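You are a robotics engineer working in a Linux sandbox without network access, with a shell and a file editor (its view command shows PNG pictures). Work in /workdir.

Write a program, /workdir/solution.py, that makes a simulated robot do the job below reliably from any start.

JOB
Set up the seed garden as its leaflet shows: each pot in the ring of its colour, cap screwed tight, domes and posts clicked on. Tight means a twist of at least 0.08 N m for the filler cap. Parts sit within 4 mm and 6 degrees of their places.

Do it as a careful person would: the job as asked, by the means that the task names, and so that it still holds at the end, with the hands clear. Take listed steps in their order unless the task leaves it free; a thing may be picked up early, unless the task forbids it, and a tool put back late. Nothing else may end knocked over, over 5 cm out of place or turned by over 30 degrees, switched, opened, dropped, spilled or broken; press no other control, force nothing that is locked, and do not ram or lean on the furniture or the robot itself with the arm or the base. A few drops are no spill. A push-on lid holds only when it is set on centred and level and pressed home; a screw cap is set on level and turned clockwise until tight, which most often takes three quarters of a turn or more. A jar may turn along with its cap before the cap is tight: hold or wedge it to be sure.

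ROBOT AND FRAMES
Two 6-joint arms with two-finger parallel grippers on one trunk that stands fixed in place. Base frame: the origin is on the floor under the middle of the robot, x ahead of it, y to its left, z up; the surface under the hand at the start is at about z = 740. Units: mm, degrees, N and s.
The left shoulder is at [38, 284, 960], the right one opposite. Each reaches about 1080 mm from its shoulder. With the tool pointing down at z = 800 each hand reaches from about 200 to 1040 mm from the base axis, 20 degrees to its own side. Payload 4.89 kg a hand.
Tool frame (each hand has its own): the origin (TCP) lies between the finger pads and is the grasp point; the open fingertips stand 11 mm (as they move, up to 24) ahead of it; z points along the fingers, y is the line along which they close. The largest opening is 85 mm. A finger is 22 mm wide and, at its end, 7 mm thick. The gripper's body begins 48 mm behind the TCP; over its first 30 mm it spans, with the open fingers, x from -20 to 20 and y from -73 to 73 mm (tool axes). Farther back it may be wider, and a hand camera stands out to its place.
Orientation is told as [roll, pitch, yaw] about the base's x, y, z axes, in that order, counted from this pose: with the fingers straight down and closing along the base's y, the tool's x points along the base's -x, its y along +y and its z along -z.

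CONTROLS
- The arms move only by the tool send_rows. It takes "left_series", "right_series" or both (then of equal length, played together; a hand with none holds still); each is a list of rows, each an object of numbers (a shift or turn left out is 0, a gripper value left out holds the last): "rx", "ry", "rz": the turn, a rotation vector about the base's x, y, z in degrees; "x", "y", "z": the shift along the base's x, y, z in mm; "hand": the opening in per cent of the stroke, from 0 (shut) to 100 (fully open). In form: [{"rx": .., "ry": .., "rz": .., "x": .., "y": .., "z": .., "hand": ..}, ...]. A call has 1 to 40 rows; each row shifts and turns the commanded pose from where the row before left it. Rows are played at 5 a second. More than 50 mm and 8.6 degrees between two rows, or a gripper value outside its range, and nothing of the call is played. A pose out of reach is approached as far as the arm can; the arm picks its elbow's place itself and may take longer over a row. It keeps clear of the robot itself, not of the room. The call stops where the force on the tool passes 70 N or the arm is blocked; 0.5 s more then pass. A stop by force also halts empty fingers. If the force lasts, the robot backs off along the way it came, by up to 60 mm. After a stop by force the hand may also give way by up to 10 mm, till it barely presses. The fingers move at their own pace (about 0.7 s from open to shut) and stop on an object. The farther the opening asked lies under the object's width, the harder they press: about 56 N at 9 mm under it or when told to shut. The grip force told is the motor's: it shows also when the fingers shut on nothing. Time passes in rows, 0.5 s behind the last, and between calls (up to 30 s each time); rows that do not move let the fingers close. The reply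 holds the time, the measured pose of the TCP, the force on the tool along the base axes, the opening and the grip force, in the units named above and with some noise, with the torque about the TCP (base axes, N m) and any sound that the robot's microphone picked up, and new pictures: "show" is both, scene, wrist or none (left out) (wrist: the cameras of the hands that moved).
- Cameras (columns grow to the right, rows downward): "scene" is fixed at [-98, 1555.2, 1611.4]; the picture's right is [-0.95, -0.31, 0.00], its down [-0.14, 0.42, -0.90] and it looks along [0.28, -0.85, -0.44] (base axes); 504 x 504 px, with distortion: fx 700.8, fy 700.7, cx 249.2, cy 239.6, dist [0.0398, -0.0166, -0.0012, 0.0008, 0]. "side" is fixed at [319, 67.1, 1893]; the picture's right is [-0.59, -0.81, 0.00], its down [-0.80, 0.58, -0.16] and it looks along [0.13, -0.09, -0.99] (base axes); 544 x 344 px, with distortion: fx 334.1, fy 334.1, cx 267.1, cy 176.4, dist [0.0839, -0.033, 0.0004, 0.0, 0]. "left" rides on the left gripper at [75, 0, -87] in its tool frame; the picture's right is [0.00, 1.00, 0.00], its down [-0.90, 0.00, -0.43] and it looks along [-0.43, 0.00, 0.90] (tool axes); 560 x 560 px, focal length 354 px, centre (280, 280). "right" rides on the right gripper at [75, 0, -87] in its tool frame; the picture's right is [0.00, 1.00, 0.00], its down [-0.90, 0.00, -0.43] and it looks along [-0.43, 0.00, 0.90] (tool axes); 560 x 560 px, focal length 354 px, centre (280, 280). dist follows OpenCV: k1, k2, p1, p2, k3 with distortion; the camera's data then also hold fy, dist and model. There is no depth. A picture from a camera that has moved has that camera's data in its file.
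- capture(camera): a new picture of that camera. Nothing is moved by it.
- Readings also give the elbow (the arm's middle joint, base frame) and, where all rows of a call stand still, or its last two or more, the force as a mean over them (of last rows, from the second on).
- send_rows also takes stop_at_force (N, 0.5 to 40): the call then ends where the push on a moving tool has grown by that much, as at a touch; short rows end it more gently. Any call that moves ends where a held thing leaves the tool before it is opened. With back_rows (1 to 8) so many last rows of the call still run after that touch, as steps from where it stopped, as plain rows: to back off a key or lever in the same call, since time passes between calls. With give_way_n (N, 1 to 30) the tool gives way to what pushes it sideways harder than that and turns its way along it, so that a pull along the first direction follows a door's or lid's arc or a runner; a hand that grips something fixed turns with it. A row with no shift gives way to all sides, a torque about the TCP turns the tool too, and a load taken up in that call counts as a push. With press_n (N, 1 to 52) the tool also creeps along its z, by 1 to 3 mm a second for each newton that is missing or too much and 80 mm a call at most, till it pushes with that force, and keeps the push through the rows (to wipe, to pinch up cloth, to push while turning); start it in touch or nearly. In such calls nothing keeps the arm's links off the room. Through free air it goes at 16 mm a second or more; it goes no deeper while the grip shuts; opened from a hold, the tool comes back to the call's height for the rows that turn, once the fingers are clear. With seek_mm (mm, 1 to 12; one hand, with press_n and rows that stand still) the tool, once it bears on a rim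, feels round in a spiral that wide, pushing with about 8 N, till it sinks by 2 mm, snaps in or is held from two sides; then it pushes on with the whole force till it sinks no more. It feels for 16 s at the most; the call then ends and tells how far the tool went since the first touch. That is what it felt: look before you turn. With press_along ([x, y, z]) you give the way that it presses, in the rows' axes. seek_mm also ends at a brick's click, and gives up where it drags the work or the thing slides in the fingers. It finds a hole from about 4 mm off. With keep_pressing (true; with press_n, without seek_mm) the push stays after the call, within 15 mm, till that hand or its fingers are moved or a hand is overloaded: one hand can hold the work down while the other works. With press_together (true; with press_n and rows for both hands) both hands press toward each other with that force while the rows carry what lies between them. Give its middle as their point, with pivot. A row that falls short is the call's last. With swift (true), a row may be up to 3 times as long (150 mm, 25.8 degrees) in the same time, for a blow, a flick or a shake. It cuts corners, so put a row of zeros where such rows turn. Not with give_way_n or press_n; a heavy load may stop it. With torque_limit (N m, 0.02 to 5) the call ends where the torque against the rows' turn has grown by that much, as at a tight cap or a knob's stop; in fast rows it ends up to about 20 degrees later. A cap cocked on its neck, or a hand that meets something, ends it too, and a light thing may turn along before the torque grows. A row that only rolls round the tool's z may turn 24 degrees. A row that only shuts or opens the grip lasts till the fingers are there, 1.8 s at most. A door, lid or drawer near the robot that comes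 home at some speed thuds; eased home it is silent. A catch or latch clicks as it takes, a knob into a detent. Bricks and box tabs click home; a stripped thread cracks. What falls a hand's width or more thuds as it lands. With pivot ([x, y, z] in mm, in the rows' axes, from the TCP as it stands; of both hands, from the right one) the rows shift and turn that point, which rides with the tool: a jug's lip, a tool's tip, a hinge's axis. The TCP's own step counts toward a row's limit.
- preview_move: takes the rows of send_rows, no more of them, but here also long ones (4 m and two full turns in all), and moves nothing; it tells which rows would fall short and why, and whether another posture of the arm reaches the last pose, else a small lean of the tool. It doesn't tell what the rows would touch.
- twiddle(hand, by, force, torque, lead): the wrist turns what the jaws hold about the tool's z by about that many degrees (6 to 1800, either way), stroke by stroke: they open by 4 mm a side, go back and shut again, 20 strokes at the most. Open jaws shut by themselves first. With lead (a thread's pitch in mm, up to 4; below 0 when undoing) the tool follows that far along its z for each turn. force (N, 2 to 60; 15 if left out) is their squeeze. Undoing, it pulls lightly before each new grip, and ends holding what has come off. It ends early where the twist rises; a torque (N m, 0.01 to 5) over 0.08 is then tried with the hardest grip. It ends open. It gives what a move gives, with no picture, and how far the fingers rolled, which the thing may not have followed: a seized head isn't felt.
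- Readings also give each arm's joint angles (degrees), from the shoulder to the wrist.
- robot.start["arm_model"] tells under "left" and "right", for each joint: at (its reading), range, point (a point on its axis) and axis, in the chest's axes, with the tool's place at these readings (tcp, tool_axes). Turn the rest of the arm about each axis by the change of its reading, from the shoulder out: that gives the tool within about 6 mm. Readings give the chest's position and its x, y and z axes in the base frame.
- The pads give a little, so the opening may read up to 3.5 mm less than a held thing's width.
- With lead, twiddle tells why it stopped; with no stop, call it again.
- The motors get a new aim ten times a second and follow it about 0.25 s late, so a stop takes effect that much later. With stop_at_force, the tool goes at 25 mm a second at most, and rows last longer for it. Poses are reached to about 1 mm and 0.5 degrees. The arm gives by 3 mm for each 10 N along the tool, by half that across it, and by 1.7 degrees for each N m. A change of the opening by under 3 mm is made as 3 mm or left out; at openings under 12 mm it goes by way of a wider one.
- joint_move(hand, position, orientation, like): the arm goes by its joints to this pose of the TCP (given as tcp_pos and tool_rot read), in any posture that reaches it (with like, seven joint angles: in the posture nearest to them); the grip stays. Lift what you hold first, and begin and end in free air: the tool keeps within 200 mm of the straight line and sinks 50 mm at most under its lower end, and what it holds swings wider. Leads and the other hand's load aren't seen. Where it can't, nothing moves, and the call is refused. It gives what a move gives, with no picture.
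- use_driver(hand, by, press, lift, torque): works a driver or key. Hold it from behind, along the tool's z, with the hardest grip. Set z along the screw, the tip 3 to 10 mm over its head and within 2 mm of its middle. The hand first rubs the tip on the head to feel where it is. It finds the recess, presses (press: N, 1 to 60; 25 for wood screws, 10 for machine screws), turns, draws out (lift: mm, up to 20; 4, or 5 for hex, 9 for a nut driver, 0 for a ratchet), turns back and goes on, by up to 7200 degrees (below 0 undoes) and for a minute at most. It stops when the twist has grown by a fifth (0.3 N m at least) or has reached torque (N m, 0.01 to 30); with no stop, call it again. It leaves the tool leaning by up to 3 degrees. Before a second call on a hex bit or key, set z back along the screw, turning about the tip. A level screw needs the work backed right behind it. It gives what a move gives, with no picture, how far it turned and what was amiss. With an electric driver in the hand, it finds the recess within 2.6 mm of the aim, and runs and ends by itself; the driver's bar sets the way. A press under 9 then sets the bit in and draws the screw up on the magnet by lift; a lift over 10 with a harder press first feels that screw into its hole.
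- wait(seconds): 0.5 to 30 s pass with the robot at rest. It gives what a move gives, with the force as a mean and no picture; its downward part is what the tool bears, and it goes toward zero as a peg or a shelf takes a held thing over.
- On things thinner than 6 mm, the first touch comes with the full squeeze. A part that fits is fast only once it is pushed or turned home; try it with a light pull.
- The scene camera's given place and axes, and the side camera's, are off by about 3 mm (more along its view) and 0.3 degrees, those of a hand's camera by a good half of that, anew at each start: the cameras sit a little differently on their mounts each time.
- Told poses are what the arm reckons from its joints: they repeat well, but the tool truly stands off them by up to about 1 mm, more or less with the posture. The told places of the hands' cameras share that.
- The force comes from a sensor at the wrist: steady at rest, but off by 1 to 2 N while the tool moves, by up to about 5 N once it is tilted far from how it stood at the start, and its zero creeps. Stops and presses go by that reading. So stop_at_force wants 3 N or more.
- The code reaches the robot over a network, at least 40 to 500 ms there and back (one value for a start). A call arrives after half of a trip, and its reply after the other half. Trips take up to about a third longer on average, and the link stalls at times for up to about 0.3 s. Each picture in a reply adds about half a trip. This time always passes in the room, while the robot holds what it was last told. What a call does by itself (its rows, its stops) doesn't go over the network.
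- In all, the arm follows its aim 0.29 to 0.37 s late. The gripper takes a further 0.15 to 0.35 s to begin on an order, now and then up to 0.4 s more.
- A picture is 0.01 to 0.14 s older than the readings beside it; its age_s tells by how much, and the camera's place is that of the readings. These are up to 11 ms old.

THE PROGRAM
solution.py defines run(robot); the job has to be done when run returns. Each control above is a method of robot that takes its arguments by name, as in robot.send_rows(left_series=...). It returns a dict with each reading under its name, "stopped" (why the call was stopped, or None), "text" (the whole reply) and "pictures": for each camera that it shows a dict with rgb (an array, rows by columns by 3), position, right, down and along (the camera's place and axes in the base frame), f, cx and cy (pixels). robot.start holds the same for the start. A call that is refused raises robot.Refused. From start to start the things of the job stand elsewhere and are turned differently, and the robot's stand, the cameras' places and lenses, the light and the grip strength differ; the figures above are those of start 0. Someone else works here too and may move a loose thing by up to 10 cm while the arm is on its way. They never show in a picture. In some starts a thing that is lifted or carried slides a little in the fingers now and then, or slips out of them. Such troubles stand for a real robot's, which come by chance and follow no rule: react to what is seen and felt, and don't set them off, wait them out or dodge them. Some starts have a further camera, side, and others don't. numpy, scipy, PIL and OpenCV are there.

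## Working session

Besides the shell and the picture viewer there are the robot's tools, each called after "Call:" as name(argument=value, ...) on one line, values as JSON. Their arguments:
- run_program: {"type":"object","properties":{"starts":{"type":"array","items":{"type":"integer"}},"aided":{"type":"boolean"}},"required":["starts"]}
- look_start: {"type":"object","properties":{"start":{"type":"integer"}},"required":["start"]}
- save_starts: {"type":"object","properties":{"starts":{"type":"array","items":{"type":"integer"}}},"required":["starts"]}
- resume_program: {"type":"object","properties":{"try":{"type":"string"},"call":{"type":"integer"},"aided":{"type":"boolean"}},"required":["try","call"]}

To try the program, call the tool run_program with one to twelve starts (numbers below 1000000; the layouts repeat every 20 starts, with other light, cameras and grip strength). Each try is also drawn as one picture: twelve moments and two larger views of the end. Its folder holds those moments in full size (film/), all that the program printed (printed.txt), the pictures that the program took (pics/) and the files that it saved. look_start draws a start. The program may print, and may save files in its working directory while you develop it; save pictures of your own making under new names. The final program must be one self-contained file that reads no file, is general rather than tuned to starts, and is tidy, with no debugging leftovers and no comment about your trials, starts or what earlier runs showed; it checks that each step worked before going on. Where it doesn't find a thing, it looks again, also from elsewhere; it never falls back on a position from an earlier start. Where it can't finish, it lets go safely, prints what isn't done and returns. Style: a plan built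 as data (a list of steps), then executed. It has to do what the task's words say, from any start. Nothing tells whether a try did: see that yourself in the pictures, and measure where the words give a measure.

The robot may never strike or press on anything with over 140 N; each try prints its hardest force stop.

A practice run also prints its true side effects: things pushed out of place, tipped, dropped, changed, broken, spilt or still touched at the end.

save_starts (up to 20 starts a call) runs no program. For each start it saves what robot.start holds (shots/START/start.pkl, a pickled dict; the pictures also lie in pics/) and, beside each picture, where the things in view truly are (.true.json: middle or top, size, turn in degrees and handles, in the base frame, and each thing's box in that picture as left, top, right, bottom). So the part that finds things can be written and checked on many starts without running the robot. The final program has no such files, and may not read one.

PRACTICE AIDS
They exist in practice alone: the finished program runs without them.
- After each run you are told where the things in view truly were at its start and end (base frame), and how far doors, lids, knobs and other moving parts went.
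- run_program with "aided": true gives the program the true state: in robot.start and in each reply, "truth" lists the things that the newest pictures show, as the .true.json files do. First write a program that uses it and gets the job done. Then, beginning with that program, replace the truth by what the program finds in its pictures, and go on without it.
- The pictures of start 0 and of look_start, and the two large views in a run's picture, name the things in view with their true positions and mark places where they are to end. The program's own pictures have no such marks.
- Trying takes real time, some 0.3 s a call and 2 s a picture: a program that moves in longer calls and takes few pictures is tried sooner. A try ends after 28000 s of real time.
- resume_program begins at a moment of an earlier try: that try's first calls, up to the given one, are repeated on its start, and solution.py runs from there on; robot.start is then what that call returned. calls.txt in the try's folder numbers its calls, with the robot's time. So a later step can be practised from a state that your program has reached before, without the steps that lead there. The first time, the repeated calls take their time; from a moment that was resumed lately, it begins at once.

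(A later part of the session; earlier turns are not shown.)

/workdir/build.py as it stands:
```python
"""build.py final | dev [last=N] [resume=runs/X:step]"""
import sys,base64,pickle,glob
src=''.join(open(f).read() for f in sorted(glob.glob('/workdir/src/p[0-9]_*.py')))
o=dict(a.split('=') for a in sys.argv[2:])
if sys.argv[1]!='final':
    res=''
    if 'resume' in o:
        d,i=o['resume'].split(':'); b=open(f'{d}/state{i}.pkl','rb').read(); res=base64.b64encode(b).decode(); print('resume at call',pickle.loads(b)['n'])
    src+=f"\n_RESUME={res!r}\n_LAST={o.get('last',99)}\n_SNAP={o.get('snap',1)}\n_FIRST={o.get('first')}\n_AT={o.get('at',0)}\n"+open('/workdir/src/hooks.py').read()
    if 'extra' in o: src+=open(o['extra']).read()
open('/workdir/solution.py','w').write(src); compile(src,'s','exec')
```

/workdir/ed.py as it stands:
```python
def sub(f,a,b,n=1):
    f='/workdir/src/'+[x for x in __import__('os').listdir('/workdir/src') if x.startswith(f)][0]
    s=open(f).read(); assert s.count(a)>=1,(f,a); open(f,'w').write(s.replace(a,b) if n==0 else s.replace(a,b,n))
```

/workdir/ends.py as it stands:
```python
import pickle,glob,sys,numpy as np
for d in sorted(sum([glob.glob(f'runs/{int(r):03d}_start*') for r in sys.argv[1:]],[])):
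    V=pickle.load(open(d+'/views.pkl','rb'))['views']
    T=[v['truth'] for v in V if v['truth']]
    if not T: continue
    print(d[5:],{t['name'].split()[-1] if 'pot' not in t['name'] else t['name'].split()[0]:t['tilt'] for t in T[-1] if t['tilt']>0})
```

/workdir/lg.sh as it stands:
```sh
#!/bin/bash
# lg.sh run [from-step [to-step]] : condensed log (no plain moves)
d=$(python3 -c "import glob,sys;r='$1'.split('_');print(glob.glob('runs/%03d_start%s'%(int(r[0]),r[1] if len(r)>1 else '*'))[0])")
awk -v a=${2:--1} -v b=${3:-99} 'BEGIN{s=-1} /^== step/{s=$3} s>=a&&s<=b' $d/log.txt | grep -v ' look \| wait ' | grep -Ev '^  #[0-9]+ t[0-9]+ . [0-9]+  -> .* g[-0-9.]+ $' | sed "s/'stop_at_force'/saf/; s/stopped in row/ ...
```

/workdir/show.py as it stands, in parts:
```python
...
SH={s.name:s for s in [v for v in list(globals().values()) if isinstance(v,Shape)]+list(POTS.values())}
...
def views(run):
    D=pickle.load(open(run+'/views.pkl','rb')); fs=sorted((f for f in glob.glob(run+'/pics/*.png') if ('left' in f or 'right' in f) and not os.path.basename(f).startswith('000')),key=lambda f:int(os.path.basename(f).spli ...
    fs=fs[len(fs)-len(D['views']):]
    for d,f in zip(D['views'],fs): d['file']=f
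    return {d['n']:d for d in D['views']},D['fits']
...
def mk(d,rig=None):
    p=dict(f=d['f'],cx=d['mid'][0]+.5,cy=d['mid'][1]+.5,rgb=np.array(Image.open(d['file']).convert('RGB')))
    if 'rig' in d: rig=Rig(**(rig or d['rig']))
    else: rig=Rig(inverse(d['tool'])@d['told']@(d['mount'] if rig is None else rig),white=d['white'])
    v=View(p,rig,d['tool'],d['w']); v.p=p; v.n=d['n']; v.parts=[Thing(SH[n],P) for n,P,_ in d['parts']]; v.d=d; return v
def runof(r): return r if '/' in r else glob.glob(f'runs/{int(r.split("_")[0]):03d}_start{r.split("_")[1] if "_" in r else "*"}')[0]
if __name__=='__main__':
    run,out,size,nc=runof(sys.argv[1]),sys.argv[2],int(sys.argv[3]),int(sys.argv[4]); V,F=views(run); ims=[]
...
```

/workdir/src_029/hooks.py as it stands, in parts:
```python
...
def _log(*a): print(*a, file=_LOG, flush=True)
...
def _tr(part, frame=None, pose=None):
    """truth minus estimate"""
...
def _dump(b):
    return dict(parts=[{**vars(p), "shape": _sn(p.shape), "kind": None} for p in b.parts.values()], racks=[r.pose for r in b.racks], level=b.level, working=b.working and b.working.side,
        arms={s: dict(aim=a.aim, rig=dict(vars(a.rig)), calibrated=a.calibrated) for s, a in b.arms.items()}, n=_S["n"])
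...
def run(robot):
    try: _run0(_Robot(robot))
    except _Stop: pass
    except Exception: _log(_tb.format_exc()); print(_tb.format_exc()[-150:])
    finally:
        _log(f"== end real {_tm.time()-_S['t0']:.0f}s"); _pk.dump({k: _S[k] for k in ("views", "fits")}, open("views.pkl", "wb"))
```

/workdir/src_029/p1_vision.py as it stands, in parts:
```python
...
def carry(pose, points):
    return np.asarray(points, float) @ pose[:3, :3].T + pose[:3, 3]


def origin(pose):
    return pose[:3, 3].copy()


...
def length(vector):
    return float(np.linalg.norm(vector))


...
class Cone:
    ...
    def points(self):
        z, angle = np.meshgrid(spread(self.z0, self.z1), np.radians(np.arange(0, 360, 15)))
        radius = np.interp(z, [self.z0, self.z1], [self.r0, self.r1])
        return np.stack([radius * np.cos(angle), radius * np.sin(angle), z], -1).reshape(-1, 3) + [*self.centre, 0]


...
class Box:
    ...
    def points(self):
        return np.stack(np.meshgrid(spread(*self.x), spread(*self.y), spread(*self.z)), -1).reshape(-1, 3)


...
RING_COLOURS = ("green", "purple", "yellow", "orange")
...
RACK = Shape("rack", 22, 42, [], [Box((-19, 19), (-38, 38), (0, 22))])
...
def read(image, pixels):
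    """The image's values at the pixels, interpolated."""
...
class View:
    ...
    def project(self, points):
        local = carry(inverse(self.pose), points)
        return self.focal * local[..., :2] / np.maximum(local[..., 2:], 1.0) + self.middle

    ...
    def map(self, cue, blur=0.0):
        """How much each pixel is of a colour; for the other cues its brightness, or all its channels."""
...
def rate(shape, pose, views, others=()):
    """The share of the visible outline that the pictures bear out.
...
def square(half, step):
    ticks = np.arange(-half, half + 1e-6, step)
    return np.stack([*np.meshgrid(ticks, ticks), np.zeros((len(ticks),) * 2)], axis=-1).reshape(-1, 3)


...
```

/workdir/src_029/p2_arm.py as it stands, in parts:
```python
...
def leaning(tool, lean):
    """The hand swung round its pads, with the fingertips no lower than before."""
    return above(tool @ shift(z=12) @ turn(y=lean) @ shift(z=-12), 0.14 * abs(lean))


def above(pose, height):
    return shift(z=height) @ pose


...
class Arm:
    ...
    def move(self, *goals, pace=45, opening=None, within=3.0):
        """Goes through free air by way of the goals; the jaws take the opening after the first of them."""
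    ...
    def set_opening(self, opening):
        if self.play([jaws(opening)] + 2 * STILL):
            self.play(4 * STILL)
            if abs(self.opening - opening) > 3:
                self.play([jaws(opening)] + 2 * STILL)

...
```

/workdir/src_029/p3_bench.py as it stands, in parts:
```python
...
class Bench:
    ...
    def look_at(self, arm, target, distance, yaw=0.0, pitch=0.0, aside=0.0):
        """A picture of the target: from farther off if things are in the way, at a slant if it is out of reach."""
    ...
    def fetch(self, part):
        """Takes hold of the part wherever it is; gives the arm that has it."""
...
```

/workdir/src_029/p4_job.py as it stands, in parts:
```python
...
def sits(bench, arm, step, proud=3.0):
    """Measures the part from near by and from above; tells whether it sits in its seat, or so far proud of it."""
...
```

```bash
cd /workdir && W=210 ./lg.sh 29_14 7 7 | head -44; python3 ends.py 29; python3 stats.py 29
```

```text
== step 7 green pot -> deck  (call 278, real 1000s)
  #280 t523 r 12 [61.4] -> [515.2 -205.5 936.8] [-0.2 0.1 30.3] F[-0.3 -0.2 -0.2] T[-0.020 -0.020 0.010] w61.2 g0.0 
     follow green pot [281] 0.75 [513.4 -206.5 750.7] h-0.0 l0.0 d[-1.6 -0.6 0.0]  TRUE[-0 -0 -0] tilt0
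  #283 t530 r 19 {saf: 6} -> [513.9 -206.4 852.3] [0.3 -0.1 29.9] F[0.3 0.1 0.3] T[0.010 0.060 0.040] w61.2 g0.1 
     follow green pot [281, 284] 0.72 [513.6 -206.8 750.7] h-0.0 l0.0 d[0.2 -0.2 0.0]  TRUE[-1 -0 -0] tilt0
  #285 t534 r 10 {saf: 6} -> [513.7 -206.7 818.0] [0.3 -0.1 29.9] F[0.1 0.5 0.3] T[-0.070 0.010 0.020] w61.2 g0.1 
  #286 t536 r 3 [36.4] -> [513.7 -206.6 818.1] [0.3 -0.1 29.9] F[-0.0 0.6 0.2] T[-0.080 -0.030 0.020] w40.4 g22.8 
  #289 t539 r 22  -> [513.4 -206.6 956.8] [0.0 0.0 29.9] F[0.3 0.0 0.0] T[0.030 0.050 -0.010] w36.4 g0.1 row 5: the held thing left the tool; the commanded pose is now the measured one
  MISHAP the green pot slipped out of the fingers
== step 7 green pot -> deck  (call 289, real 1034s)
     search green pot #292 z751 0.9s 0.52 [500 -207 751]; 0.00 [576 -206 751]
  #294 t544 r 4 [61.4] -> [499.7 -207.2 937.2] [0.2 -0.2 -15.2] F[0.2 0.1 -0.3] T[0.010 0.050 0.040] w61.2 g0.0 
     follow green pot [295] 0.42 [502.9 -207.2 750.7] h0.0 l0.0 d[3.4 0.0 0.0]  TRUE[5 1 2] tilt18
  #297 t552 r 19 {saf: 6} -> [503.0 -207.1 852.6] [-0.2 0.0 -15.2] F[0.2 0.1 0.4] T[-0.010 0.030 0.030] w61.2 g0.0 
     follow green pot [295, 298] 0.00 [503.5 -207.5 750.7] h0.0 l0.0 d[0.7 -0.3 0.0]  TRUE[4 2 2] tilt18
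     follow green pot [295, 298] 0.00 [503.2 -207.4 751.3] h0.0 l0.0 d[0.3 -0.2 0.6]  TRUE[5 1 1] tilt18
     search green pot #298 z751 0.7s 0.00 [504 -208 751]; 0.00 [506 -134 751]
     search green pot #298 z741 0.8s 0.00 [508 -210 741]; 0.00 [561 -203 741]
     search green pot #301 z751 0.9s 0.53 [499 -207 751]; 0.00 [442 -207 751]
  MISHAP the green pot has been moved
== step 7 green pot -> deck  (call 301, real 1061s)
  #303 t560 r 4 [61.4] -> [499.3 -207.3 937.0] [0.0 0.2 15.0] F[0.1 0.0 -0.4] T[0.030 0.010 0.020] w61.2 g0.1 
     follow green pot [304] 0.45 [502.9 -206.5 750.7] h-0.0 l0.0 d[3.5 0.7 0.0]  TRUE[5 0 2] tilt18
  #306 t567 r 19 {saf: 6} -> [503.1 -206.4 852.8] [0.0 0.2 15.0] F[-0.3 0.3 0.1] T[-0.050 -0.040 0.040] w61.2 g0.0 
     follow green pot [304, 307] 0.00 [503.4 -206.5 750.7] h-0.0 l0.0 d[0.4 -0.0 0.0]  TRUE[5 1 2] tilt18
     follow green pot [304, 307] 0.00 [502.8 -206.7 752.4] h-0.0 l0.0 d[-0.2 -0.2 1.6]  TRUE[5 1 -0] tilt18
     search green pot #307 z751 0.7s 0.00 [504 -207 751]; 0.00 [552 -208 751]
     search green pot #307 z741 0.7s 0.00 [509 -204 741]; 0.00 [561 -208 741]
     search green pot #310 z751 0.9s 0.48 [499 -207 751]; 0.00 [441 -208 751]
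     search green pot #310 z741 0.9s 0.40 [500 -207 741]; 0.00 [440 -207 741]
     search green pot #313 z751 1.0s 0.56 [503 -207 751]; 0.00 [561 -206 751]
  MISHAP the green pot has been moved
== step 7 green pot -> deck  (call 313, real 1093s)
  #315 t580 r 6 [61.4] -> [503.6 -206.7 937.5] [0.0 -0.2 -29.9] F[0.7 -0.1 -0.0] T[0.010 0.020 0.020] w61.2 g0.0 
     follow green pot [316] 0.39 [503.6 -207.0 750.7] h-0.0 l0.0 d[0.3 -0.3 0.0]  TRUE[4 1 2] tilt18
     follow green pot [316] 0.38 [503.3 -206.8 751.7] h-0.0 l0.0 d[-0.1 -0.1 1.0]  TRUE[5 1 1] tilt18
     search green pot #316 z751 0.8s 0.35 [500 -207 751]; 0.00 [566 -199 751]
     search green pot #316 z741 0.8s 0.38 [506 -210 741]; 0.00 [520 -235 741]
     search green pot #319 z751 0.9s 0.51 [499 -207 751]; 0.00 [442 -208 751]
  MISHAP the green pot has been moved
== step 7 green pot -> deck  (call 319, real 1106s)
  #321 t588 r 4 [61.4] -> [499.1 -207.2 937.8] [-0.2 -0.1 -15.0] F[0.4 0.1 -0.4] T[-0.030 0.060 0.030] w61.2 g0.0 
     follow green pot [322] 0.42 [503.0 -207.0 750.7] h0.0 l0.0 d[3.8 0.4 0.0]  TRUE[5 1 2] tilt18
  #324 t595 r 19 {saf: 6} -> [502.9 -207.2 852.5] [0.5 0.2 -15.0] F[0.4 0.0 0.7] T[0.020 0.060 0.000] w61.2 g0.0 
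029_start10 {}
029_start11 {}
029_start14 {'green': 18}
029_start15 {}
029_start16 {}
029_start17 {}
029_start18 {}
029_start19 {}
followbar     n 14 min 0.88 029_start16#621    0.97 med 0.99 | xy 1.0 029_start18#611    z 1 029_start19#625
followcap     n 22 min 0.38 029_start19#128    0.43 med 0.85 | xy 1.0 029_start15#85     z 1 029_start15#85
followdeck    n218 min 0.23 029_start19#637    0.25 med 0.96 | xy 29.8 029_start18#60     z 1 029_start15#604
followdome    n 64 min 0.48 029_start15#432    0.51 med 0.97 | xy 30.6 029_start15#432    z 2 029_start15#432
followfloat   n 16 min 0.87 029_start14#34     0.90 med 0.94 | xy 1.0 029_start19#34     z 1 029_start14#34
followlug     n 14 min 0.25 029_start16#581    0.62 med 0.73 | xy 0.0 029_start16#581    z 0 029_start16#581
followpost    n 42 min 0.76 029_start18#620    0.77 med 0.86 | xy 0.0 029_start18#620    z 0 029_start18#620
followpot     n143 min 0.00 029_start14#220    0.00 med 0.74 | xy 5.1 029_start14#304    z 4 029_start18#216
followsponge  n 56 min 0.78 029_start15#351    0.79 med 0.88 | xy 1.4 029_start11#372    z 1 029_start15#351
followtank    n 16 min 0.69 029_start16#63     0.77 med 0.80 | xy 1.4 029_start14#70     z 2 029_start15#43
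load  bar     n 14 min 0.49 029_start16#633    0.89 med 0.92 | xy 1.4 029_start18#623    z 3 029_start19#637
load  cap     n 16 min 0.37 029_start16#114    0.55 med 0.85 | xy 1.4 029_start14#99     z 3 029_start14#95
load  deck    n 16 min 0.51 029_start16#89     0.87 med 0.91 | xy 1.0 029_start16#89     z 2 029_start17#70
load  dome    n 56 min 0.84 029_start19#468    0.85 med 0.94 | xy 1.4 029_start16#468    z 3 029_start15#451
load  float   n 16 min 0.65 029_start16#63     0.70 med 0.86 | xy 1.4 029_start10#43     z 2 029_start10#47
load  post    n 28 min 0.63 029_start11#563    0.77 med 0.84 | xy 0.0 029_start11#563    z 0 029_start11#563
load  pot     n 64 min 0.50 029_start16#281    0.54 med 0.68 | xy 1.4 029_start10#225    z 2 029_start15#287
load  sponge  n 56 min 0.89 029_start16#311    0.91 med 0.96 | xy 1.4 029_start17#374    z 2 029_start17#322
sits1 bar     n  7 min 0.62 029_start18#635    0.93 med 0.94 | xy 1.0 029_start19#649    z 1 029_start15#604
sits1 deck    n 24 min 0.97 029_start14#82     0.98 med 1.00 | xy 1.4 029_start19#218    z 1 029_start15#81
sits1 float   n  8 min 0.72 029_start14#57     0.77 med 0.81 | xy 1.0 029_start15#56     z 2 029_start15#56
sits1 pot     n 31 min 0.85 029_start16#240    0.86 med 0.89 | xy 1.4 029_start11#291    z 2 029_start15#270
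sits1 sponge  n 28 min 0.82 029_start16#347    0.85 med 0.92 | xy 1.4 029_start18#343    z 2 029_start15#321
sits2 bar     n  7 min 0.70 029_start18#635    0.91 med 0.92 | xy 1.4 029_start17#630    z 1 029_start16#645
sits2 deck    n 24 min 0.93 029_start19#218    0.98 med 0.99 | xy 1.4 029_start19#218    z 1 029_start14#82
sits2 float   n  8 min 0.75 029_start14#57     0.80 med 0.82 | xy 1.0 029_start15#56     z 2 029_start11#56
sits2 pot     n 32 min 0.66 029_start18#318    0.68 med 0.73 | xy 2.0 029_start18#213    z 4 029_start18#213
sits2 sponge  n 28 min 0.78 029_start16#347    0.82 med 0.87 | xy 1.4 029_start18#343    z 2 029_start15#373
029_start10 sponge 3: #352 t607 r 3 [20.3] -> [474.5 -212.8 823.3] [0.2 0.5 0.0] F[-0.6 -0.3 0.8]  w21.6 g3.3 stopped in row 3 (right hand): the held thing left the tool; the commanded pose is
029_start10 dome 2: #445 t754 r 7  'give_way_n': 2} -> [473.4 60.1 868.2] [0.2 0.1 61.3] F[-0.7 -0.8 6.9]  w40.5 g16.9
029_start11 dome 1: #416 t899 r 7  'give_way_n': 2} -> [483.5 -23.5 868.3] [0.3 0.0 -44.9] F[-0.6 0.4 8.5]  w40.5 g21.8
029_start11 dome 2: MISHAP the dome 2 has been moved
029_start11 dome 4: #511 t1105 r 7  'give_way_n': 2} -> [485.0 176.4 867.8] [-0.1 0.3 59.8] F[-0.5 -0.4 8.2]  w40.5 g20.4
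029_start14 yellow pot: MISHAP the yellow pot has been moved
029_start14 purple pot slide [ 0.1 -0.1  4.3] #264
029_start14 green pot: #289 t539 r 22  -> [513.4 -206.6 956.8] [0.0 0.0 29.9] F[0.3 0.0 0.0]  w36.4 g0.1 stopped in row 5 (right hand): the held thing left the tool; the commanded pose is now t
029_start14 green pot: MISHAP the green pot slipped out of the fingers
029_start14 green pot: MISHAP the green pot has been moved
029_start14 green pot: MISHAP the green pot has been moved
029_start14 green pot: MISHAP the green pot has been moved
029_start14 green pot: MISHAP the green pot has been moved
029_start14 green pot: MISHAP the green pot has been moved
029_start14 green pot: MISHAP the green pot has been moved
029_start14 green pot: MISHAP the green pot has been moved
029_start15 dome 2: MISHAP the dome 2 has been moved
029_start15 dome 3: #484 t878 r 7  'give_way_n': 2} -> [491.9 73.0 870.0] [0.2 0.6 -40.5] F[-0.1 1.1 7.8]  w40.9 g17.7
029_start17 float slide [0.2 0.7 2.9] #43
029_start17 deck slide [-0.3  0.2  3.8] #70
029_start17 cap: MISHAP the cap has been moved
029_start17 dome 1 slide [-0.4 -0.  -6.3] #396
029_start17 dome 2: #482 t718 r 7  'give_way_n': 2} -> [467.5 -10.1 868.9] [0.1 12.4 118.9] F[-0.6 -1.9 7.7]  w40.9 g20.9 heard: snap
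029_start17 dome 4: #540 t815 r 7  'give_way_n': 2} -> [472.0 119.7 868.7] [-0.1 0.0 -45.8] F[-0.8 -1.7 8.3]  w40.5 g20.2
029_start18 deck: MISHAP the deck has been moved
029_start18 orange pot: MISHAP the orange pot does not sit in its place
029_start18 orange pot slide [-1.5  0.   3.3] #225
029_start18 dome 2: #472 t932 r 7  'give_way_n': 2} -> [506.2 104.5 870.0] [0.3 0.0 45.4] F[-1.1 -2.2 7.1]  w40.5 g16.8
029_start18 dome 3: #494 t975 r 23  -> [582.2 -237.6 913.6] [-0.3 0.0 60.1] F[-0.6 -1.1 0.4]  w36.4 g0.1 stopped in row 6 (right hand): the held thing left the tool; the commanded pose is no
029_start18 dome 3: MISHAP the dome 3 slipped out of the fingers
029_start19 cap: MISHAP the cap has been moved
029_start19 sponge 2: #378 t579 r 3 [20.3] -> [451.6 -178.1 822.9] [0.0 0.0 -0.1] F[-0.2 1.0 -0.3]  w21.3 g3.4 stopped in row 3 (right hand): the held thing left the tool; the commanded pose i
029_start19 sponge 3: #405 t617 r 3 [20.3] -> [300.3 -174.4 822.3] [0.2 0.4 -0.1] F[-0.2 0.7 0.9]  w21.3 g2.8 stopped in row 3 (right hand): the held thing left the tool; the commanded pose is
029_start19 dome 2: #502 t764 r 7  'give_way_n': 2} -> [461.3 93.2 868.1] [-0.3 0.3 -121.0] F[-0.4 -0.1 8.1]  w40.5 g17.9
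029_start19 dome 3: #532 t811 r 7  'give_way_n': 2} -> [463.5 158.3 867.3] [-0.2 0.1 -60.9] F[-0.9 -0.1 6.8]  w40.5 g18.1 heard: snap
029_start19 dome 4: #560 t860 r 7  'give_way_n': 2} -> [465.2 224.4 868.8] [-0.3 0.5 133.9] F[-1.0 -0.4 6.8]  w40.5 g17.9
029_start19 lamp bar slide [0.3 0.2 2.6] #637
```

```bash
cd /workdir && python3 show.py 29_14 t.png 480 3 284r 292r 295r 298r 301r 313r; python3 - <<'EOF'
import glob,re
tot=0
for f in sorted(glob.glob('/workdir/runs/02[1-9]_start*/log.txt')):
    L=open(f).read().split('\n'); st=''
    for i,l in enumerate(L):
        if l.startswith('== step'): st=l[3:40]
        if 'slipped' in l: print(f[14:26],st,L[i-1][:150])
EOF
```

```text
025_start12/ step 4 yellow pot -> deck  (call 195,   #204 t418 r 16  -> [773.5 -166.7 920.1] [0.0 -0.3 -29.9] F[-0.2 -0.7 0.1] T[0.110 -0.040 -0.010] w36.0 g0.1 stopped in row 5 (right hand): the held 
029_start14/ step 7 green pot -> deck  (call 278,    #289 t539 r 22  -> [513.4 -206.6 956.8] [0.0 0.0 29.9] F[0.3 0.0 0.0] T[0.030 0.050 -0.010] w36.4 g0.1 stopped in row 5 (right hand): the held thing
029_start18/ step 14 dome 3 -> purple pot  (call 4   #494 t975 r 23  -> [582.2 -237.6 913.6] [-0.3 0.0 60.1] F[-0.6 -1.1 0.4] T[0.130 -0.090 -0.020] w36.4 g0.1 stopped in row 6 (right hand): the held t
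```

View /workdir/t.png

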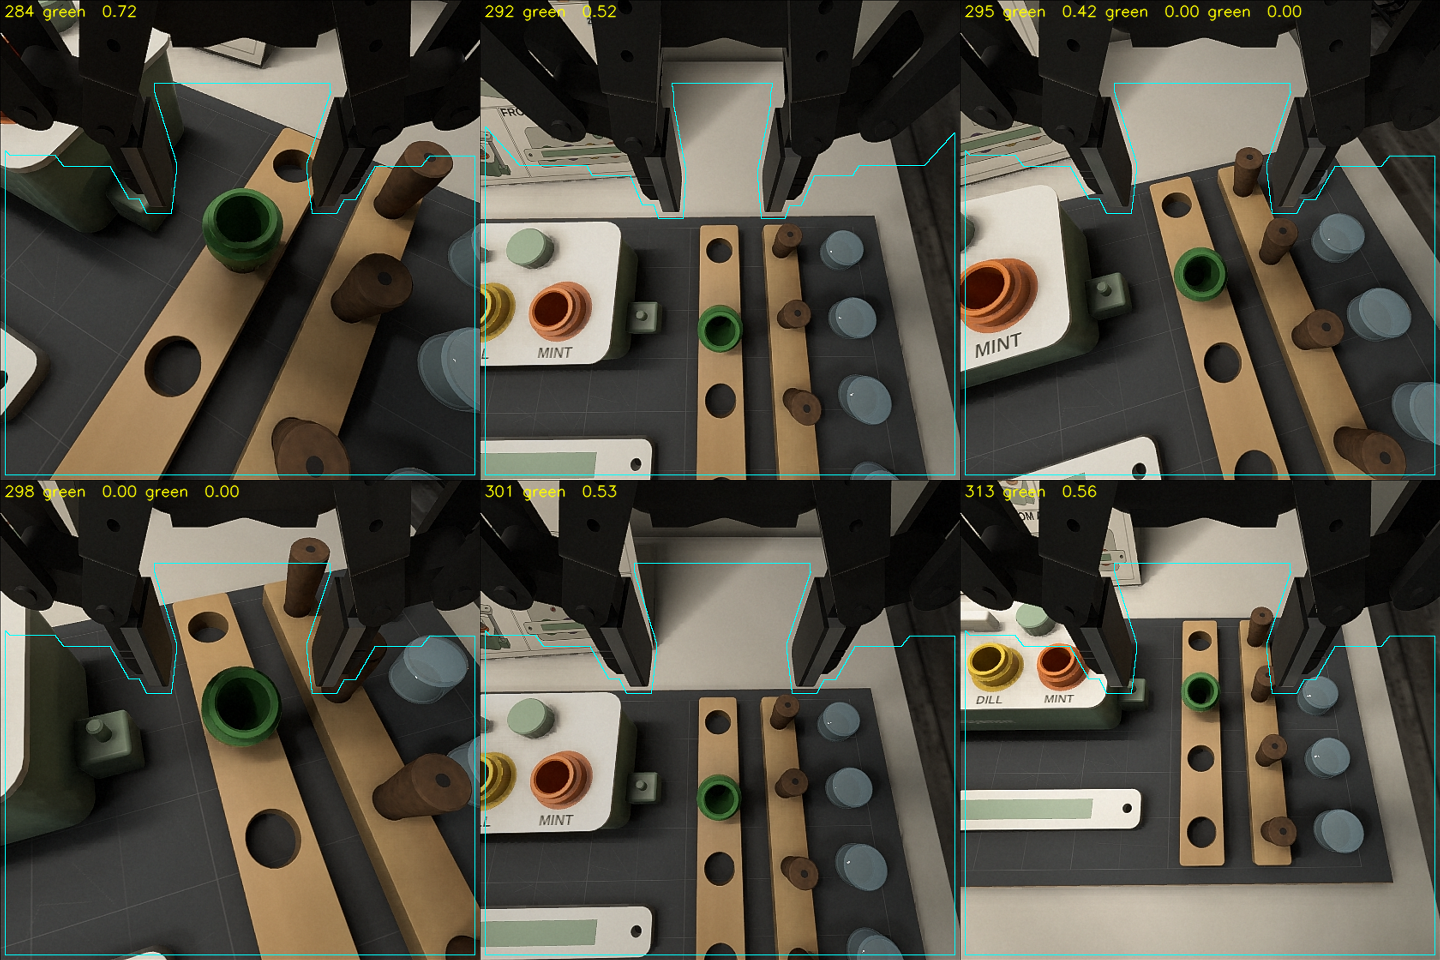

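```bash
cd /workdir && grep -h "left the tool" runs/02[1-9]_start*/log.txt | grep -v " 3 \[20.3\]" | cut -c1-330; grep -h "heard" runs/0[12]*_start*/log.txt | grep -o "heard:.*" | sort | uniq -c; W=200 ./lg.sh 29_18 14 14 | sed -n 6,14p; W=200 ./lg.sh 29_18 4 4 | sed -n 9,40p
```

```text
  #90 t227 l 8 [54.0] -> [408.0 272.1 947.5] [0.1 -1.4 -0.1] F[-0.7 -0.6 -1.0] T[0.060 -0.090 -0.020] w18.0 g2.9 stops so far: 1, the hardest at 84 N | stopped in row 4 (left hand): the held thing left the tool; the commanded pose is now the measured one
  #204 t418 r 16  -> [773.5 -166.7 920.1] [0.0 -0.3 -29.9] F[-0.2 -0.7 0.1] T[0.110 -0.040 -0.010] w36.0 g0.1 stopped in row 5 (right hand): the held thing left the tool; the commanded pose is now the measured one
  #289 t539 r 22  -> [513.4 -206.6 956.8] [0.0 0.0 29.9] F[0.3 0.0 0.0] T[0.030 0.050 -0.010] w36.4 g0.1 stopped in row 5 (right hand): the held thing left the tool; the commanded pose is now the measured one
  #494 t975 r 23  -> [582.2 -237.6 913.6] [-0.3 0.0 60.1] F[-0.6 -1.1 0.4] T[0.130 -0.090 -0.020] w36.4 g0.1 stopped in row 6 (right hand): the held thing left the tool; the commanded pose is now the measured one
    116 heard: snap
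      2 heard: thud
  #490 t970 r 12 {saf: 6} -> [582.1 -237.7 776.6] [-0.1 0.1 60.1] F[-0.6 -0.8 0.3] T[0.090 -0.080 0.000] w61.5 g0.0 
  #491 t972 r 3 [36.7] -> [582.1 -237.7 776.7] [-0.1 0.1 60.1] F[-0.5 -0.9 0.4] T[0.110 -0.070 0.010] w40.5 g16.2 
  #494 t975 r 23  -> [582.2 -237.6 913.6] [-0.3 0.0 60.1] F[-0.6 -1.1 0.4] T[0.130 -0.090 -0.020] w36.4 g0.1 row 6: the held thing left the tool; the commanded pose is now the measured one
  MISHAP the dome 3 slipped out of the fingers
== step 14 dome 3 -> purple pot  (call 494, real 1772s)
     search dome #497 z750 0.6s 1.00 [583 -238 750]; 0.00 [592 -171 750]
  #499 t983 r 10 [61.2] -> [582.7 -237.8 896.7] [-0.2 -0.1 60.2] F[-0.4 -0.9 0.7] T[0.120 -0.070 0.000] w61.2 g0.0 
     follow dome 3 [500] 0.97 [583.0 -237.7 750.1] h-0.0 l0.0 d[-0.2 -0.1 0.0]  TRUE[-152 -0 -1] tilt0
  #502 t990 r 16 {saf: 6} -> [583.1 -237.7 821.7] [-0.1 -0.1 59.7] F[-0.4 -0.4 0.9] T[0.040 -0.060 -0.010] w61.2 g0.1 
  #194 t434 r 3 [36.4] -> [429.1 -98.5 818.2] [0.0 -0.2 -0.3] F[-0.1 -0.9 0.5] T[0.120 -0.010 0.010] w42.0 g24.4 
     follow deck [198] 0.99 [525.5 136.1 818.3] h-89.5 l0.0 d[0.1 0.1 0.0]  TRUE[1 -0 0] tilt0
     load orange pot [198] 0.68 [546.4 36.3 873.0] h0.2 l0.6 d[0.0 -0.1 -0.4] in hand [-0.6 -0.1 67.0] [0.1 -0.4 0.0] TRUE[-0 -0 0] tilt0
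  #201 t444 r 5 {saf: 6} -> [506.9 36.8 918.9] [0.2 0.3 0.7] F[-0.3 -0.7 0.8] T[0.090 -0.030 0.010] w42.0 g25.0 
     load orange pot [202] 0.68 [506.7 37.0 851.4] h0.7 l0.3 d[0.3 0.0 -0.1] in hand [-0.2 -0.0 66.9] [0.1 -0.1 -0.0] TRUE[0 0 -0] tilt1
  #207 t456 r 28 {saf: 5} -> [506.4 37.3 855.1] [0.0 -0.3 0.2] F[-0.4 -0.7 1.1] T[0.130 -0.090 0.030] w42.0 g25.4 row 26: TOUCH
  #208 t458 r 3 [51.4] -> [506.3 37.2 855.2] [0.0 -0.2 0.2] F[-0.4 -0.8 0.7] T[0.100 -0.070 0.030] w50.8 g0.1 
     follow deck [213] 0.95 [525.4 135.9 818.3] h-89.5 l0.0 d[-0.1 -0.1 0.0]  TRUE[1 0 0] tilt0
     sits orange pot [213, 210] 0.72 [505.3 37.1 791.0] h-89.5 l0.0 d[-1.0 0.3 3.2]  TRUE[2 -0 -4] tilt0
  #215 t467 r 4 [61.4] -> [505.5 36.9 978.0] [-0.2 0.1 0.6] F[-0.2 -0.3 0.3] T[0.020 0.010 -0.010] w60.9 g0.1 
     follow orange pot [216] 0.84 [505.9 37.3 791.0] h-89.5 l0.0 d[0.6 0.2 0.0]  TRUE[1 -0 -4] tilt0
  #218 t475 r 19 {saf: 6} -> [505.6 37.0 893.6] [-0.2 0.1 0.6] F[-0.1 -0.3 0.9] T[0.040 -0.020 0.000] w60.9 g0.1 
     follow orange pot [216, 219] 0.79 [505.4 37.4 791.0] h-89.5 l0.0 d[-0.4 0.2 0.0]  TRUE[2 -0 -4] tilt0
  #220 t479 r 10 {saf: 6} -> [504.9 37.4 858.4] [-0.2 0.1 0.6] F[-0.2 -0.7 0.6] T[0.090 -0.030 0.010] w60.9 g0.1 
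  #221 t481 r 3 [36.4] -> [505.0 37.4 858.5] [0.3 0.0 0.6] F[-0.3 -0.5 0.4] T[0.080 -0.040 0.000] w42.0 g21.0 
  MISHAP the orange pot does not sit in its place
== step 4 orange pot -> deck  (call 221, real 924s)
     follow deck [225] 0.99 [525.3 135.7 818.3] h-89.5 l0.0 d[-0.1 -0.2 0.0]  TRUE[1 0 0] tilt0
     load orange pot [225] 0.69 [547.6 36.1 868.9] h0.6 l0.8 d[-1.5 0.0 3.3] in hand [-2.0 -0.4 70.2] [0.5 -0.7 0.0] TRUE[-0 1 -1] tilt0
  #228 t490 r 5 {saf: 6} -> [504.8 36.3 921.7] [0.4 0.7 0.6] F[-0.1 -0.5 0.1] T[0.060 -0.020 0.010] w42.0 g21.1 
     load orange pot [229] 0.70 [505.6 36.5 850.9] h0.6 l0.3 d[0.2 0.0 0.0] in hand [-1.8 -0.3 70.2] [0.5 -0.4 0.0] TRUE[0 0 -1] tilt1
  #232 t498 r 28 {saf: 5} -> [505.2 36.5 858.7] [0.6 0.1 0.6] F[-0.3 -0.7 1.7] T[0.080 -0.060 0.000] w42.0 g21.3 row 26: TOUCH
  #233 t500 r 3 [51.4] -> [505.1 36.4 858.7] [0.6 0.1 0.6] F[-0.4 -0.7 0.8] T[0.080 -0.040 0.000] w50.8 g0.0 
     follow deck [238] 0.95 [525.3 136.1 818.3] h-89.6 l0.0 d[-0.0 0.3 0.0]  TRUE[1 -0 0] tilt0
     sits orange pot [238, 235] 0.70 [506.4 37.5 788.6] h-89.6 l0.0 d[0.4 0.6 0.7]  TRUE[1 -1 -1] tilt0
     sits orange pot [238] 0.91 [506.0 37.2 787.8] h-89.6 l0.0 d[-0.0 0.3 0.0]  TRUE[1 -0 -0] tilt0
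```

```bash
cd /workdir && for k in pot sponge float deck "lamp bar"; do echo -n "$k: "; grep -hE "sits .*$k( [0-9])? \[[0-9]+, " runs/02[59]_start*/log.txt | grep "tilt0" | sed -E 's/.* d\[[^ ]+ [^ ]+ ([^]]+)\].*/\1/' | sort -g | awk '{a[NR]=$1} END{print NR, a[1],a[2],a[3],"...",a[int(NR/2)],"...",a[NR-2],a[NR-1],a[NR]}'; done; python3 show.py 29_18 t.png 480 2 210c 213c
```

```text
pot: 52 -3.8 -2.7 -2.3 ... -0.8 ... 0.8 1.3 3.2
sponge: 48 -2.1 -1.8 -1.7 ... -0.8 ... -0.1 -0.0 0.2
float: 16 -1.3 -1.1 -0.7 ... -0.4 ... 0.3 0.3 0.4
deck: 32 -0.7 -0.6 -0.6 ... -0.2 ... 0.1 0.1 0.2
lamp bar: 10 -0.9 -0.6 -0.5 ... -0.2 ... 0.5 0.7 1.0
```

View /workdir/t.png

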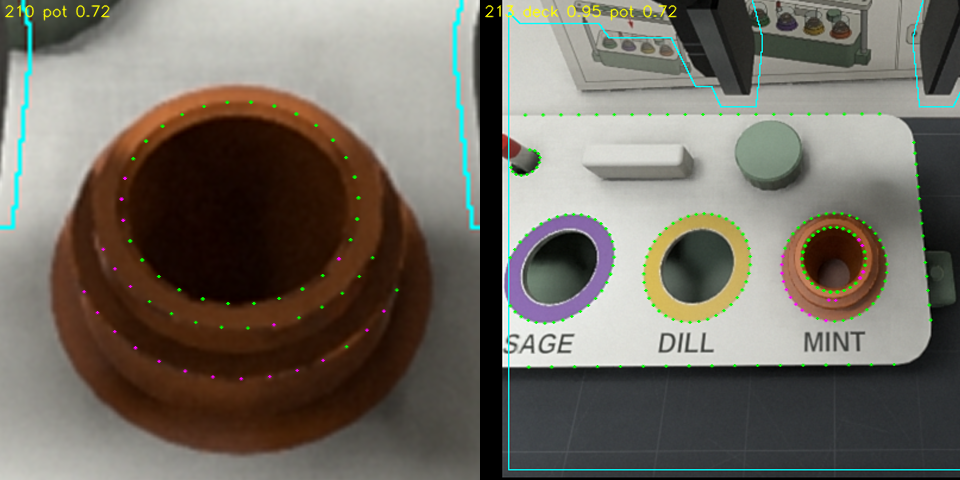

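```bash
cd /workdir && cat > /tmp/e.py <<'EOF'
from ed import sub
sub('p4','def sits(bench, arm, step, proud=3.0):','def sits(bench, arm, step, proud=4.0):')
sub('p4','not -4 < miss[2] < proud','not -6 < miss[2] < proud')
EOF
PYTHONPATH=. python3 /tmp/e.py
cat > x_drop.py <<'EOF'

def carry_out(bench, step):
    _S["step"] = 0
    for name, h, lean_ in [("float", 50, 3), ("cap", 70, 4), ("post 1", 50, 2), ("orange pot", 45, 4), ("yellow pot", 75, 6), ("green pot", 90, 12), ("sponge 1", 40, 3), ("sponge 2", 60, 5), ("sponge 3", 80, 8), ("dome 1", 80, 8)]:
        part = bench.parts[name]
        try:
            arm = bench.fetch(part)
            arm.move(leaning(above(arm.aim, h), lean_))
            arm.load = None; part.lost = True
            arm.set_opening(part.kind.width + 25)
            arm.move(above(arm.aim, 60))
            last = origin(part.home)
            _log("DROPPED", name, h, lean_)
            for off, yaw in (((0, 0), 0), ((0, 0), 80)):
                bench.look_at(arm, last + [*off, 0], 340, yaw, 5)
            _log("   truth", _tr(part, pose=part.home))
            part.pose = part.home
        except Mishap: pass
    bench.robot.wait(seconds=0.5); _pk.dump(dict(_dump(bench), step=0), open("state0.pkl", "wb"))
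    raise _Stop
EOF
python3 build.py dev resume=runs/029_start14:0 extra=x_drop.py
```

```text
resume at call 15
```

Call:
resume_program(try="runs/029_start14", call=15, aided=true)

```text
start 14: the program ran to its end; ended at 395 s after 211 calls; force stops 0; side effects: none; picture: runs/030_start14/film.png
truly, at the start (base frame, mm): garden tank middle [533.0, 29.0, 787.0], turned -89.0 degrees; level float middle [585.0, 257.0, 790.0], turned -89.0 degrees; grow deck middle [469.0, 373.0, 765.0], turned 1.0 degrees; green net pot middle [513.0, -207.0, 780.0], turned -89.0 degrees; seed sponge middle [362.0, -278.0, 783.0], turned -89.0 degrees; purple net pot middle [361.0, -208.0, 780.0], turned -89.0 degrees; seed sponge middle [438.0, -277.0, 783.0], turned -89.0 degrees; yellow net pot middle [589.0, -206.0, 780.0], turned -89.0 degrees; seed sponge middle [514.0, -277.0, 783.0], turned -89.0 degrees; orange net pot middle [437.0, -207.0, 780.0], turned -89.0 degrees; seed sponge middle [590.0, -276.0, 783.0], turned -89.0 degrees; lamp bar middle [383.0, 27.0, 757.0], turned -89.0 degrees; filler cap middle [365.0, 255.0, 758.0], turned -89.0 degrees; sprouting dome middle [363.0, -348.0, 765.0], turned -89.0 degrees; sprouting dome middle [439.0, -347.0, 765.0], turned -89.0 degrees; sprouting dome middle [515.0, -347.0, 765.0], turned -89.0 degrees
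truly, at the end (base frame, mm): garden tank middle [533.0, 29.0, 787.0], turned -89.0 degrees; level float middle [565.0, 200.0, 760.0], turned 129.0 degrees; grow deck middle [469.0, 373.0, 765.0], turned 1.0 degrees; green net pot middle [533.0, -213.0, 783.0], turned -86.0 degrees; seed sponge middle [362.0, -278.0, 783.0], turned -89.0 degrees; purple net pot middle [361.0, -208.0, 780.0], turned -89.0 degrees; seed sponge middle [456.0, -320.0, 761.0], turned 91.0 degrees; yellow net pot middle [589.0, -206.0, 780.0], turned -89.0 degrees; seed sponge middle [514.0, -277.0, 783.0], turned -87.0 degrees; orange net pot middle [447.0, -207.0, 785.0], turned -70.0 degrees; seed sponge middle [601.0, -243.0, 760.0], turned 101.0 degrees; lamp bar middle [383.0, 27.0, 757.0], turned -89.0 degrees; filler cap middle [363.0, 255.0, 758.0], turned -89.0 degrees; sprouting dome middle [363.0, -348.0, 765.0], turned -89.0 degrees; sprouting dome middle [438.0, -348.0, 765.0], turned -89.0 degrees; sprouting dome middle [514.0, -346.0, 765.0], turned -85.0 degrees
```

```bash
cd /workdir && grep -E "DROPPED|truth|MISHAP|thud|Trace|Error" runs/030_start14/log.txt | cut -c1-160; grep -A8 DROPPED runs/030_start14/log.txt | grep look | awk '{print $1}' | tr -d '#' | tr '\n' ' '
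```

```text
DROPPED float 50 3
   truth  TRUE[-21 -56 -30] tilt98
DROPPED cap 70 4
   truth  TRUE[-3 1 1] tilt0
  #75 t168 l 3 [40.0] -> [435.0 255.7 909.9] [0.1 2.3 -0.3] F[0.4 -0.1 -0.4] T[0.020 0.040 0.000] w40.0 g0.0 heard: thud
DROPPED post 1 50 2
   truth 
DROPPED orange pot 45 4
   truth  TRUE[8 -0 6] tilt31
  MISHAP the yellow pot has been moved
DROPPED green pot 90 12
   truth  TRUE[18 -7 4] tilt74
DROPPED sponge 1 40 3
   truth  TRUE[-1 -1 0] tilt0
DROPPED sponge 2 60 5
   truth  TRUE[17 -44 -22] tilt85
DROPPED sponge 3 80 8
   truth  TRUE[10 32 -23] tilt86
  #218 t385 r 3 [66.2] -> [515.1 -347.9 858.1] [-0.1 8.0 -45.1] F[0.6 0.6 -0.5] T[-0.060 0.090 0.010] w66.8 g0.0 heard: thud
DROPPED dome 1 80 8
   truth  TRUE[-3 -1 -0] tilt0
45 48 51 62 65 68 79 82 128 131 134 154 157 160 171 174 177 188 191 194 205 208 211 222 225 
```

```bash
cd /workdir && python3 show.py 30_14 t.png 400 4 45r 48r 79r 82r 128r 131r 154r 157r 188r 191r 205r 208r; grep -B14 "yellow pot has been" runs/030_start14/log.txt | grep -v look | cut -c1-170
```

```text
   truth  TRUE[8 -0 6] tilt31
  #133 t240 r 13 [61.4] -> [590.0 -204.6 937.5] [-0.2 0.0 0.0] F[0.2 0.3 0.0] T[-0.010 -0.010 0.020] w61.6 g0.0 
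     follow yellow pot [134] 0.75 [589.0 -205.5 750.4] h-0.0 l0.0 d[-1.7 -0.7 0.0]  TRUE[0 -0 -0] tilt0
  #135 t242 r 3  -> [589.2 -205.3 937.4] [-0.2 0.0 0.0] F[-0.0 0.4 -0.0] T[-0.060 0.010 0.010] w61.6 g0.0 
  #136 t247 r 19 {'stop_at_force': 6} -> [589.0 -205.5 852.9] [-0.2 0.0 0.0] F[0.3 0.4 -0.4] T[-0.030 0.020 0.040] w61.6 g0.0 
     follow yellow pot [134, 137] 0.00 [589.0 -205.6 750.4] h-0.0 l0.0 d[-0.0 -0.1 0.0]  TRUE[0 -0 -0] tilt0
     follow yellow pot [134, 137] 0.00 [588.6 -205.6 751.2] h-0.0 l0.0 d[-0.4 -0.1 0.8]  TRUE[0 -0 -1] tilt0
     search yellow pot #137 z750 0.7s 0.00 [589 -206 751]; 0.00 [514 -205 750]
     search yellow pot #137 z740 0.6s 0.00 [594 -204 740]; 0.00 [594 -236 740]
  #139 t252 r 9  -> [624.5 -206.3 1000.0] [0.0 4.9 0.0] F[0.1 -0.2 0.4] T[0.020 0.040 -0.010] w61.6 g0.0 
     search yellow pot #140 z750 0.9s 0.62 [589 -205 751]; 0.00 [513 -131 750]
  MISHAP the yellow pot has been moved
```

View /workdir/t.png

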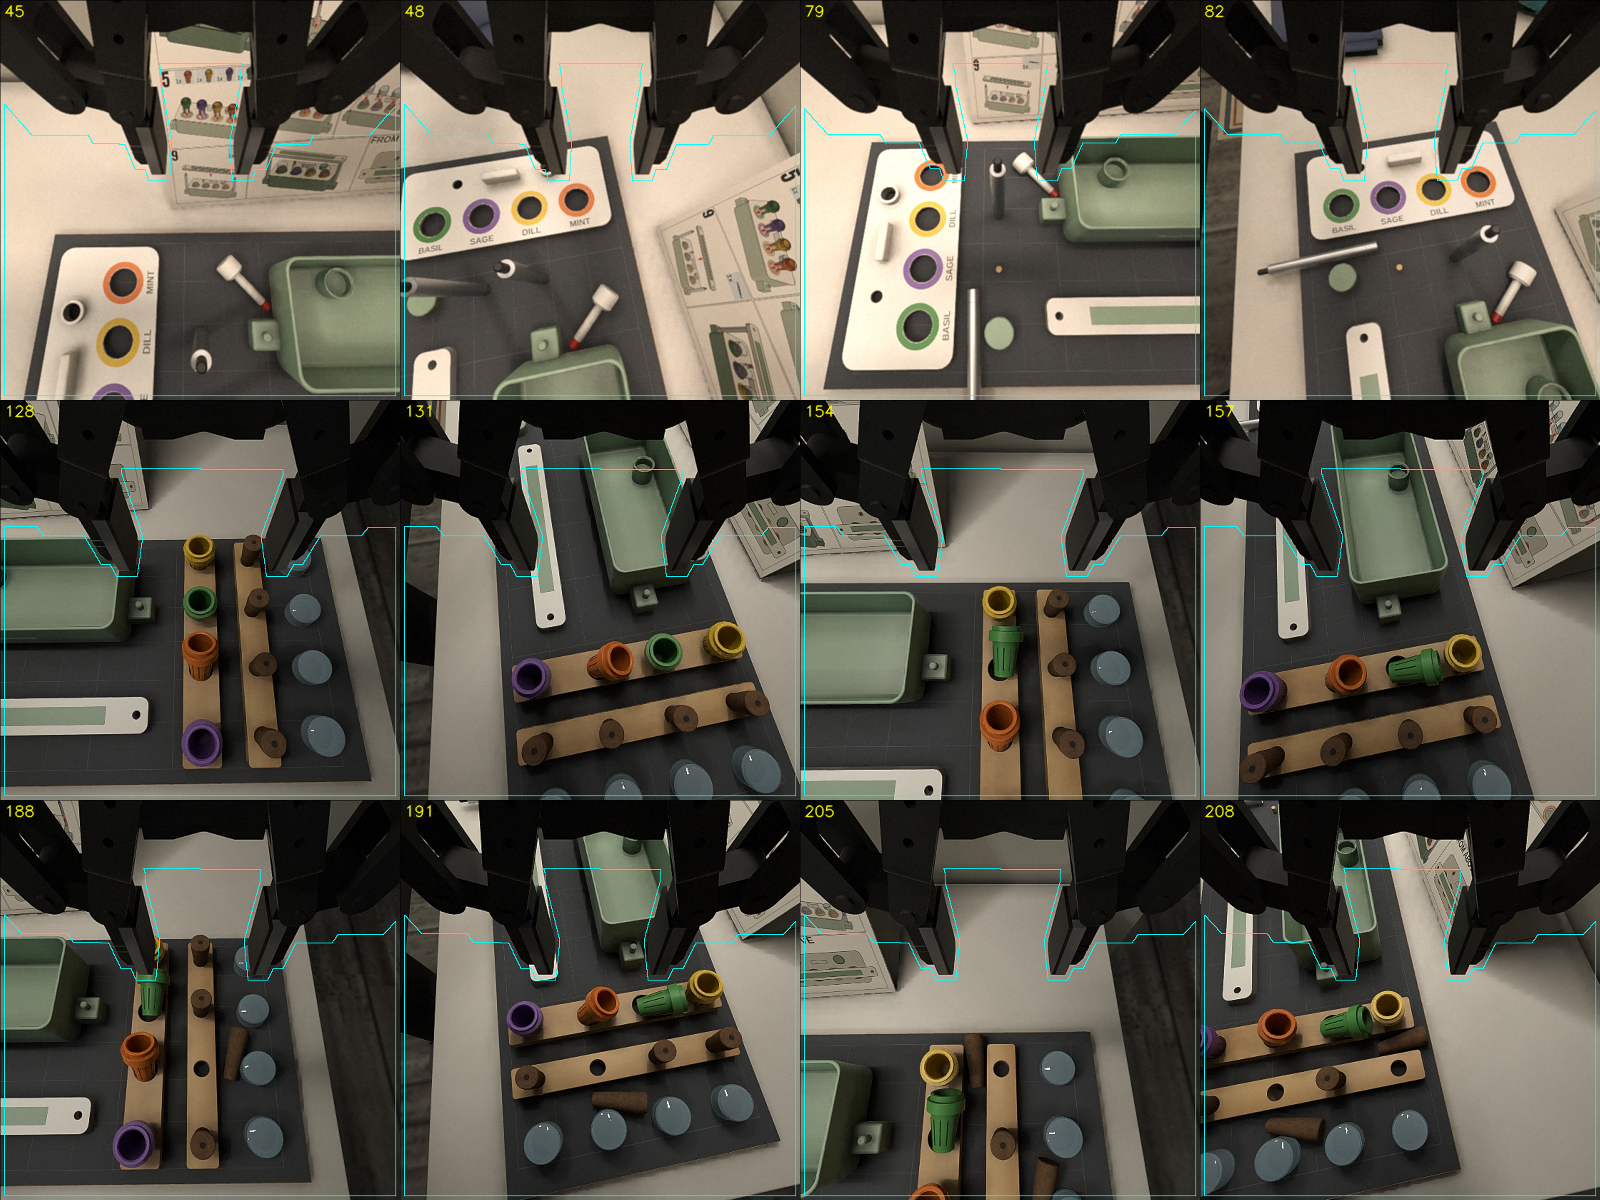

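```bash
cd /workdir && cat > t6.py <<'EOF'
from show import *
from multiprocessing import Pool
def one(run):
    V,F=views(run); out=[]; done=set()
    for ns,sn,pose,score,rig in F:
        sh=SH[sn]
        if not sh.tint or V[ns[-1]]['load'] or len(ns)<2 or (ns[-1],sn) in done: continue
        done.add((ns[-1],sn))
        for n in ns:
            v=mk(V[n],rig)
            if rate(replace(sh,tint=None),pose,[v],[p for p in v.parts if length(origin(p.pose)-origin(pose))>25 or p.shape is RACK])<0.45: continue
            r=[]
            top=sh.points[sh.points[:,2]>0.7*sh.height]*[0.85,0.85,1]
            for P in (carry(pose,[0,0,0.85*sh.height])+square(9,3),carry(pose,top)):
                px=v.project(P); s=read(v.free,px); r.append(s@read(v.map(sh.tint),px)/max(s.sum(),1e-9))
                if 'pot' in sh.name: r.append(max(s@read(v.map(c),px)/max(s.sum(),1e-9) for c in RING_COLOURS if c!=sh.tint))
                else: r.append(0)
            out.append((sh.name,run[5:]+f'#{n}',*r))
    return out
if __name__=='__main__':
    R=sum(Pool(4).map(one,sorted(glob.glob('runs/02[59]_start*'))+['runs/030_start14']),[])
    for name in sorted({r[0] for r in R}):
        A=[r for r in R if r[0]==name]; a=np.array([r[2:] for r in A])
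        print(f'{name:11s} n{len(A)} old',np.sort(a[:,0])[:4].round(2),'other',a[:,1].max().round(2),'| new',np.sort(a[:,2])[:4].round(2),A[a[:,2].argmin()][1],'other',a[:,3].max().round(2))
EOF
python3 t6.py
```

```text
dome        n146 old [0.93 0.93 0.94 0.94] other 0.0 | new [0.94 0.94 0.95 0.95] 025_start15#385 other 0.0
green pot   n29 old [0.38 0.43 0.45 0.53] other 0.0 | new [0.91 0.93 0.93 0.93] 030_start14#146 other 0.0
orange pot  n34 old [0.5  0.68 0.71 0.73] other 0.0 | new [0.92 0.94 0.95 0.95] 025_start14#173 other 0.07
purple pot  n26 old [0.63 0.64 0.71 0.78] other 0.0 | new [0.99 1.   1.   1.  ] 025_start13#206 other 0.0
sponge      n202 old [0.63 0.74 0.76 0.76] other 0.0 | new [0.66 0.68 0.79 0.79] 025_start14#359 other 0.0
yellow pot  n32 old [0.21 0.22 0.46 0.46] other 0.0 | new [0.89 0.93 0.98 0.99] 030_start14#137 other 0.0
```

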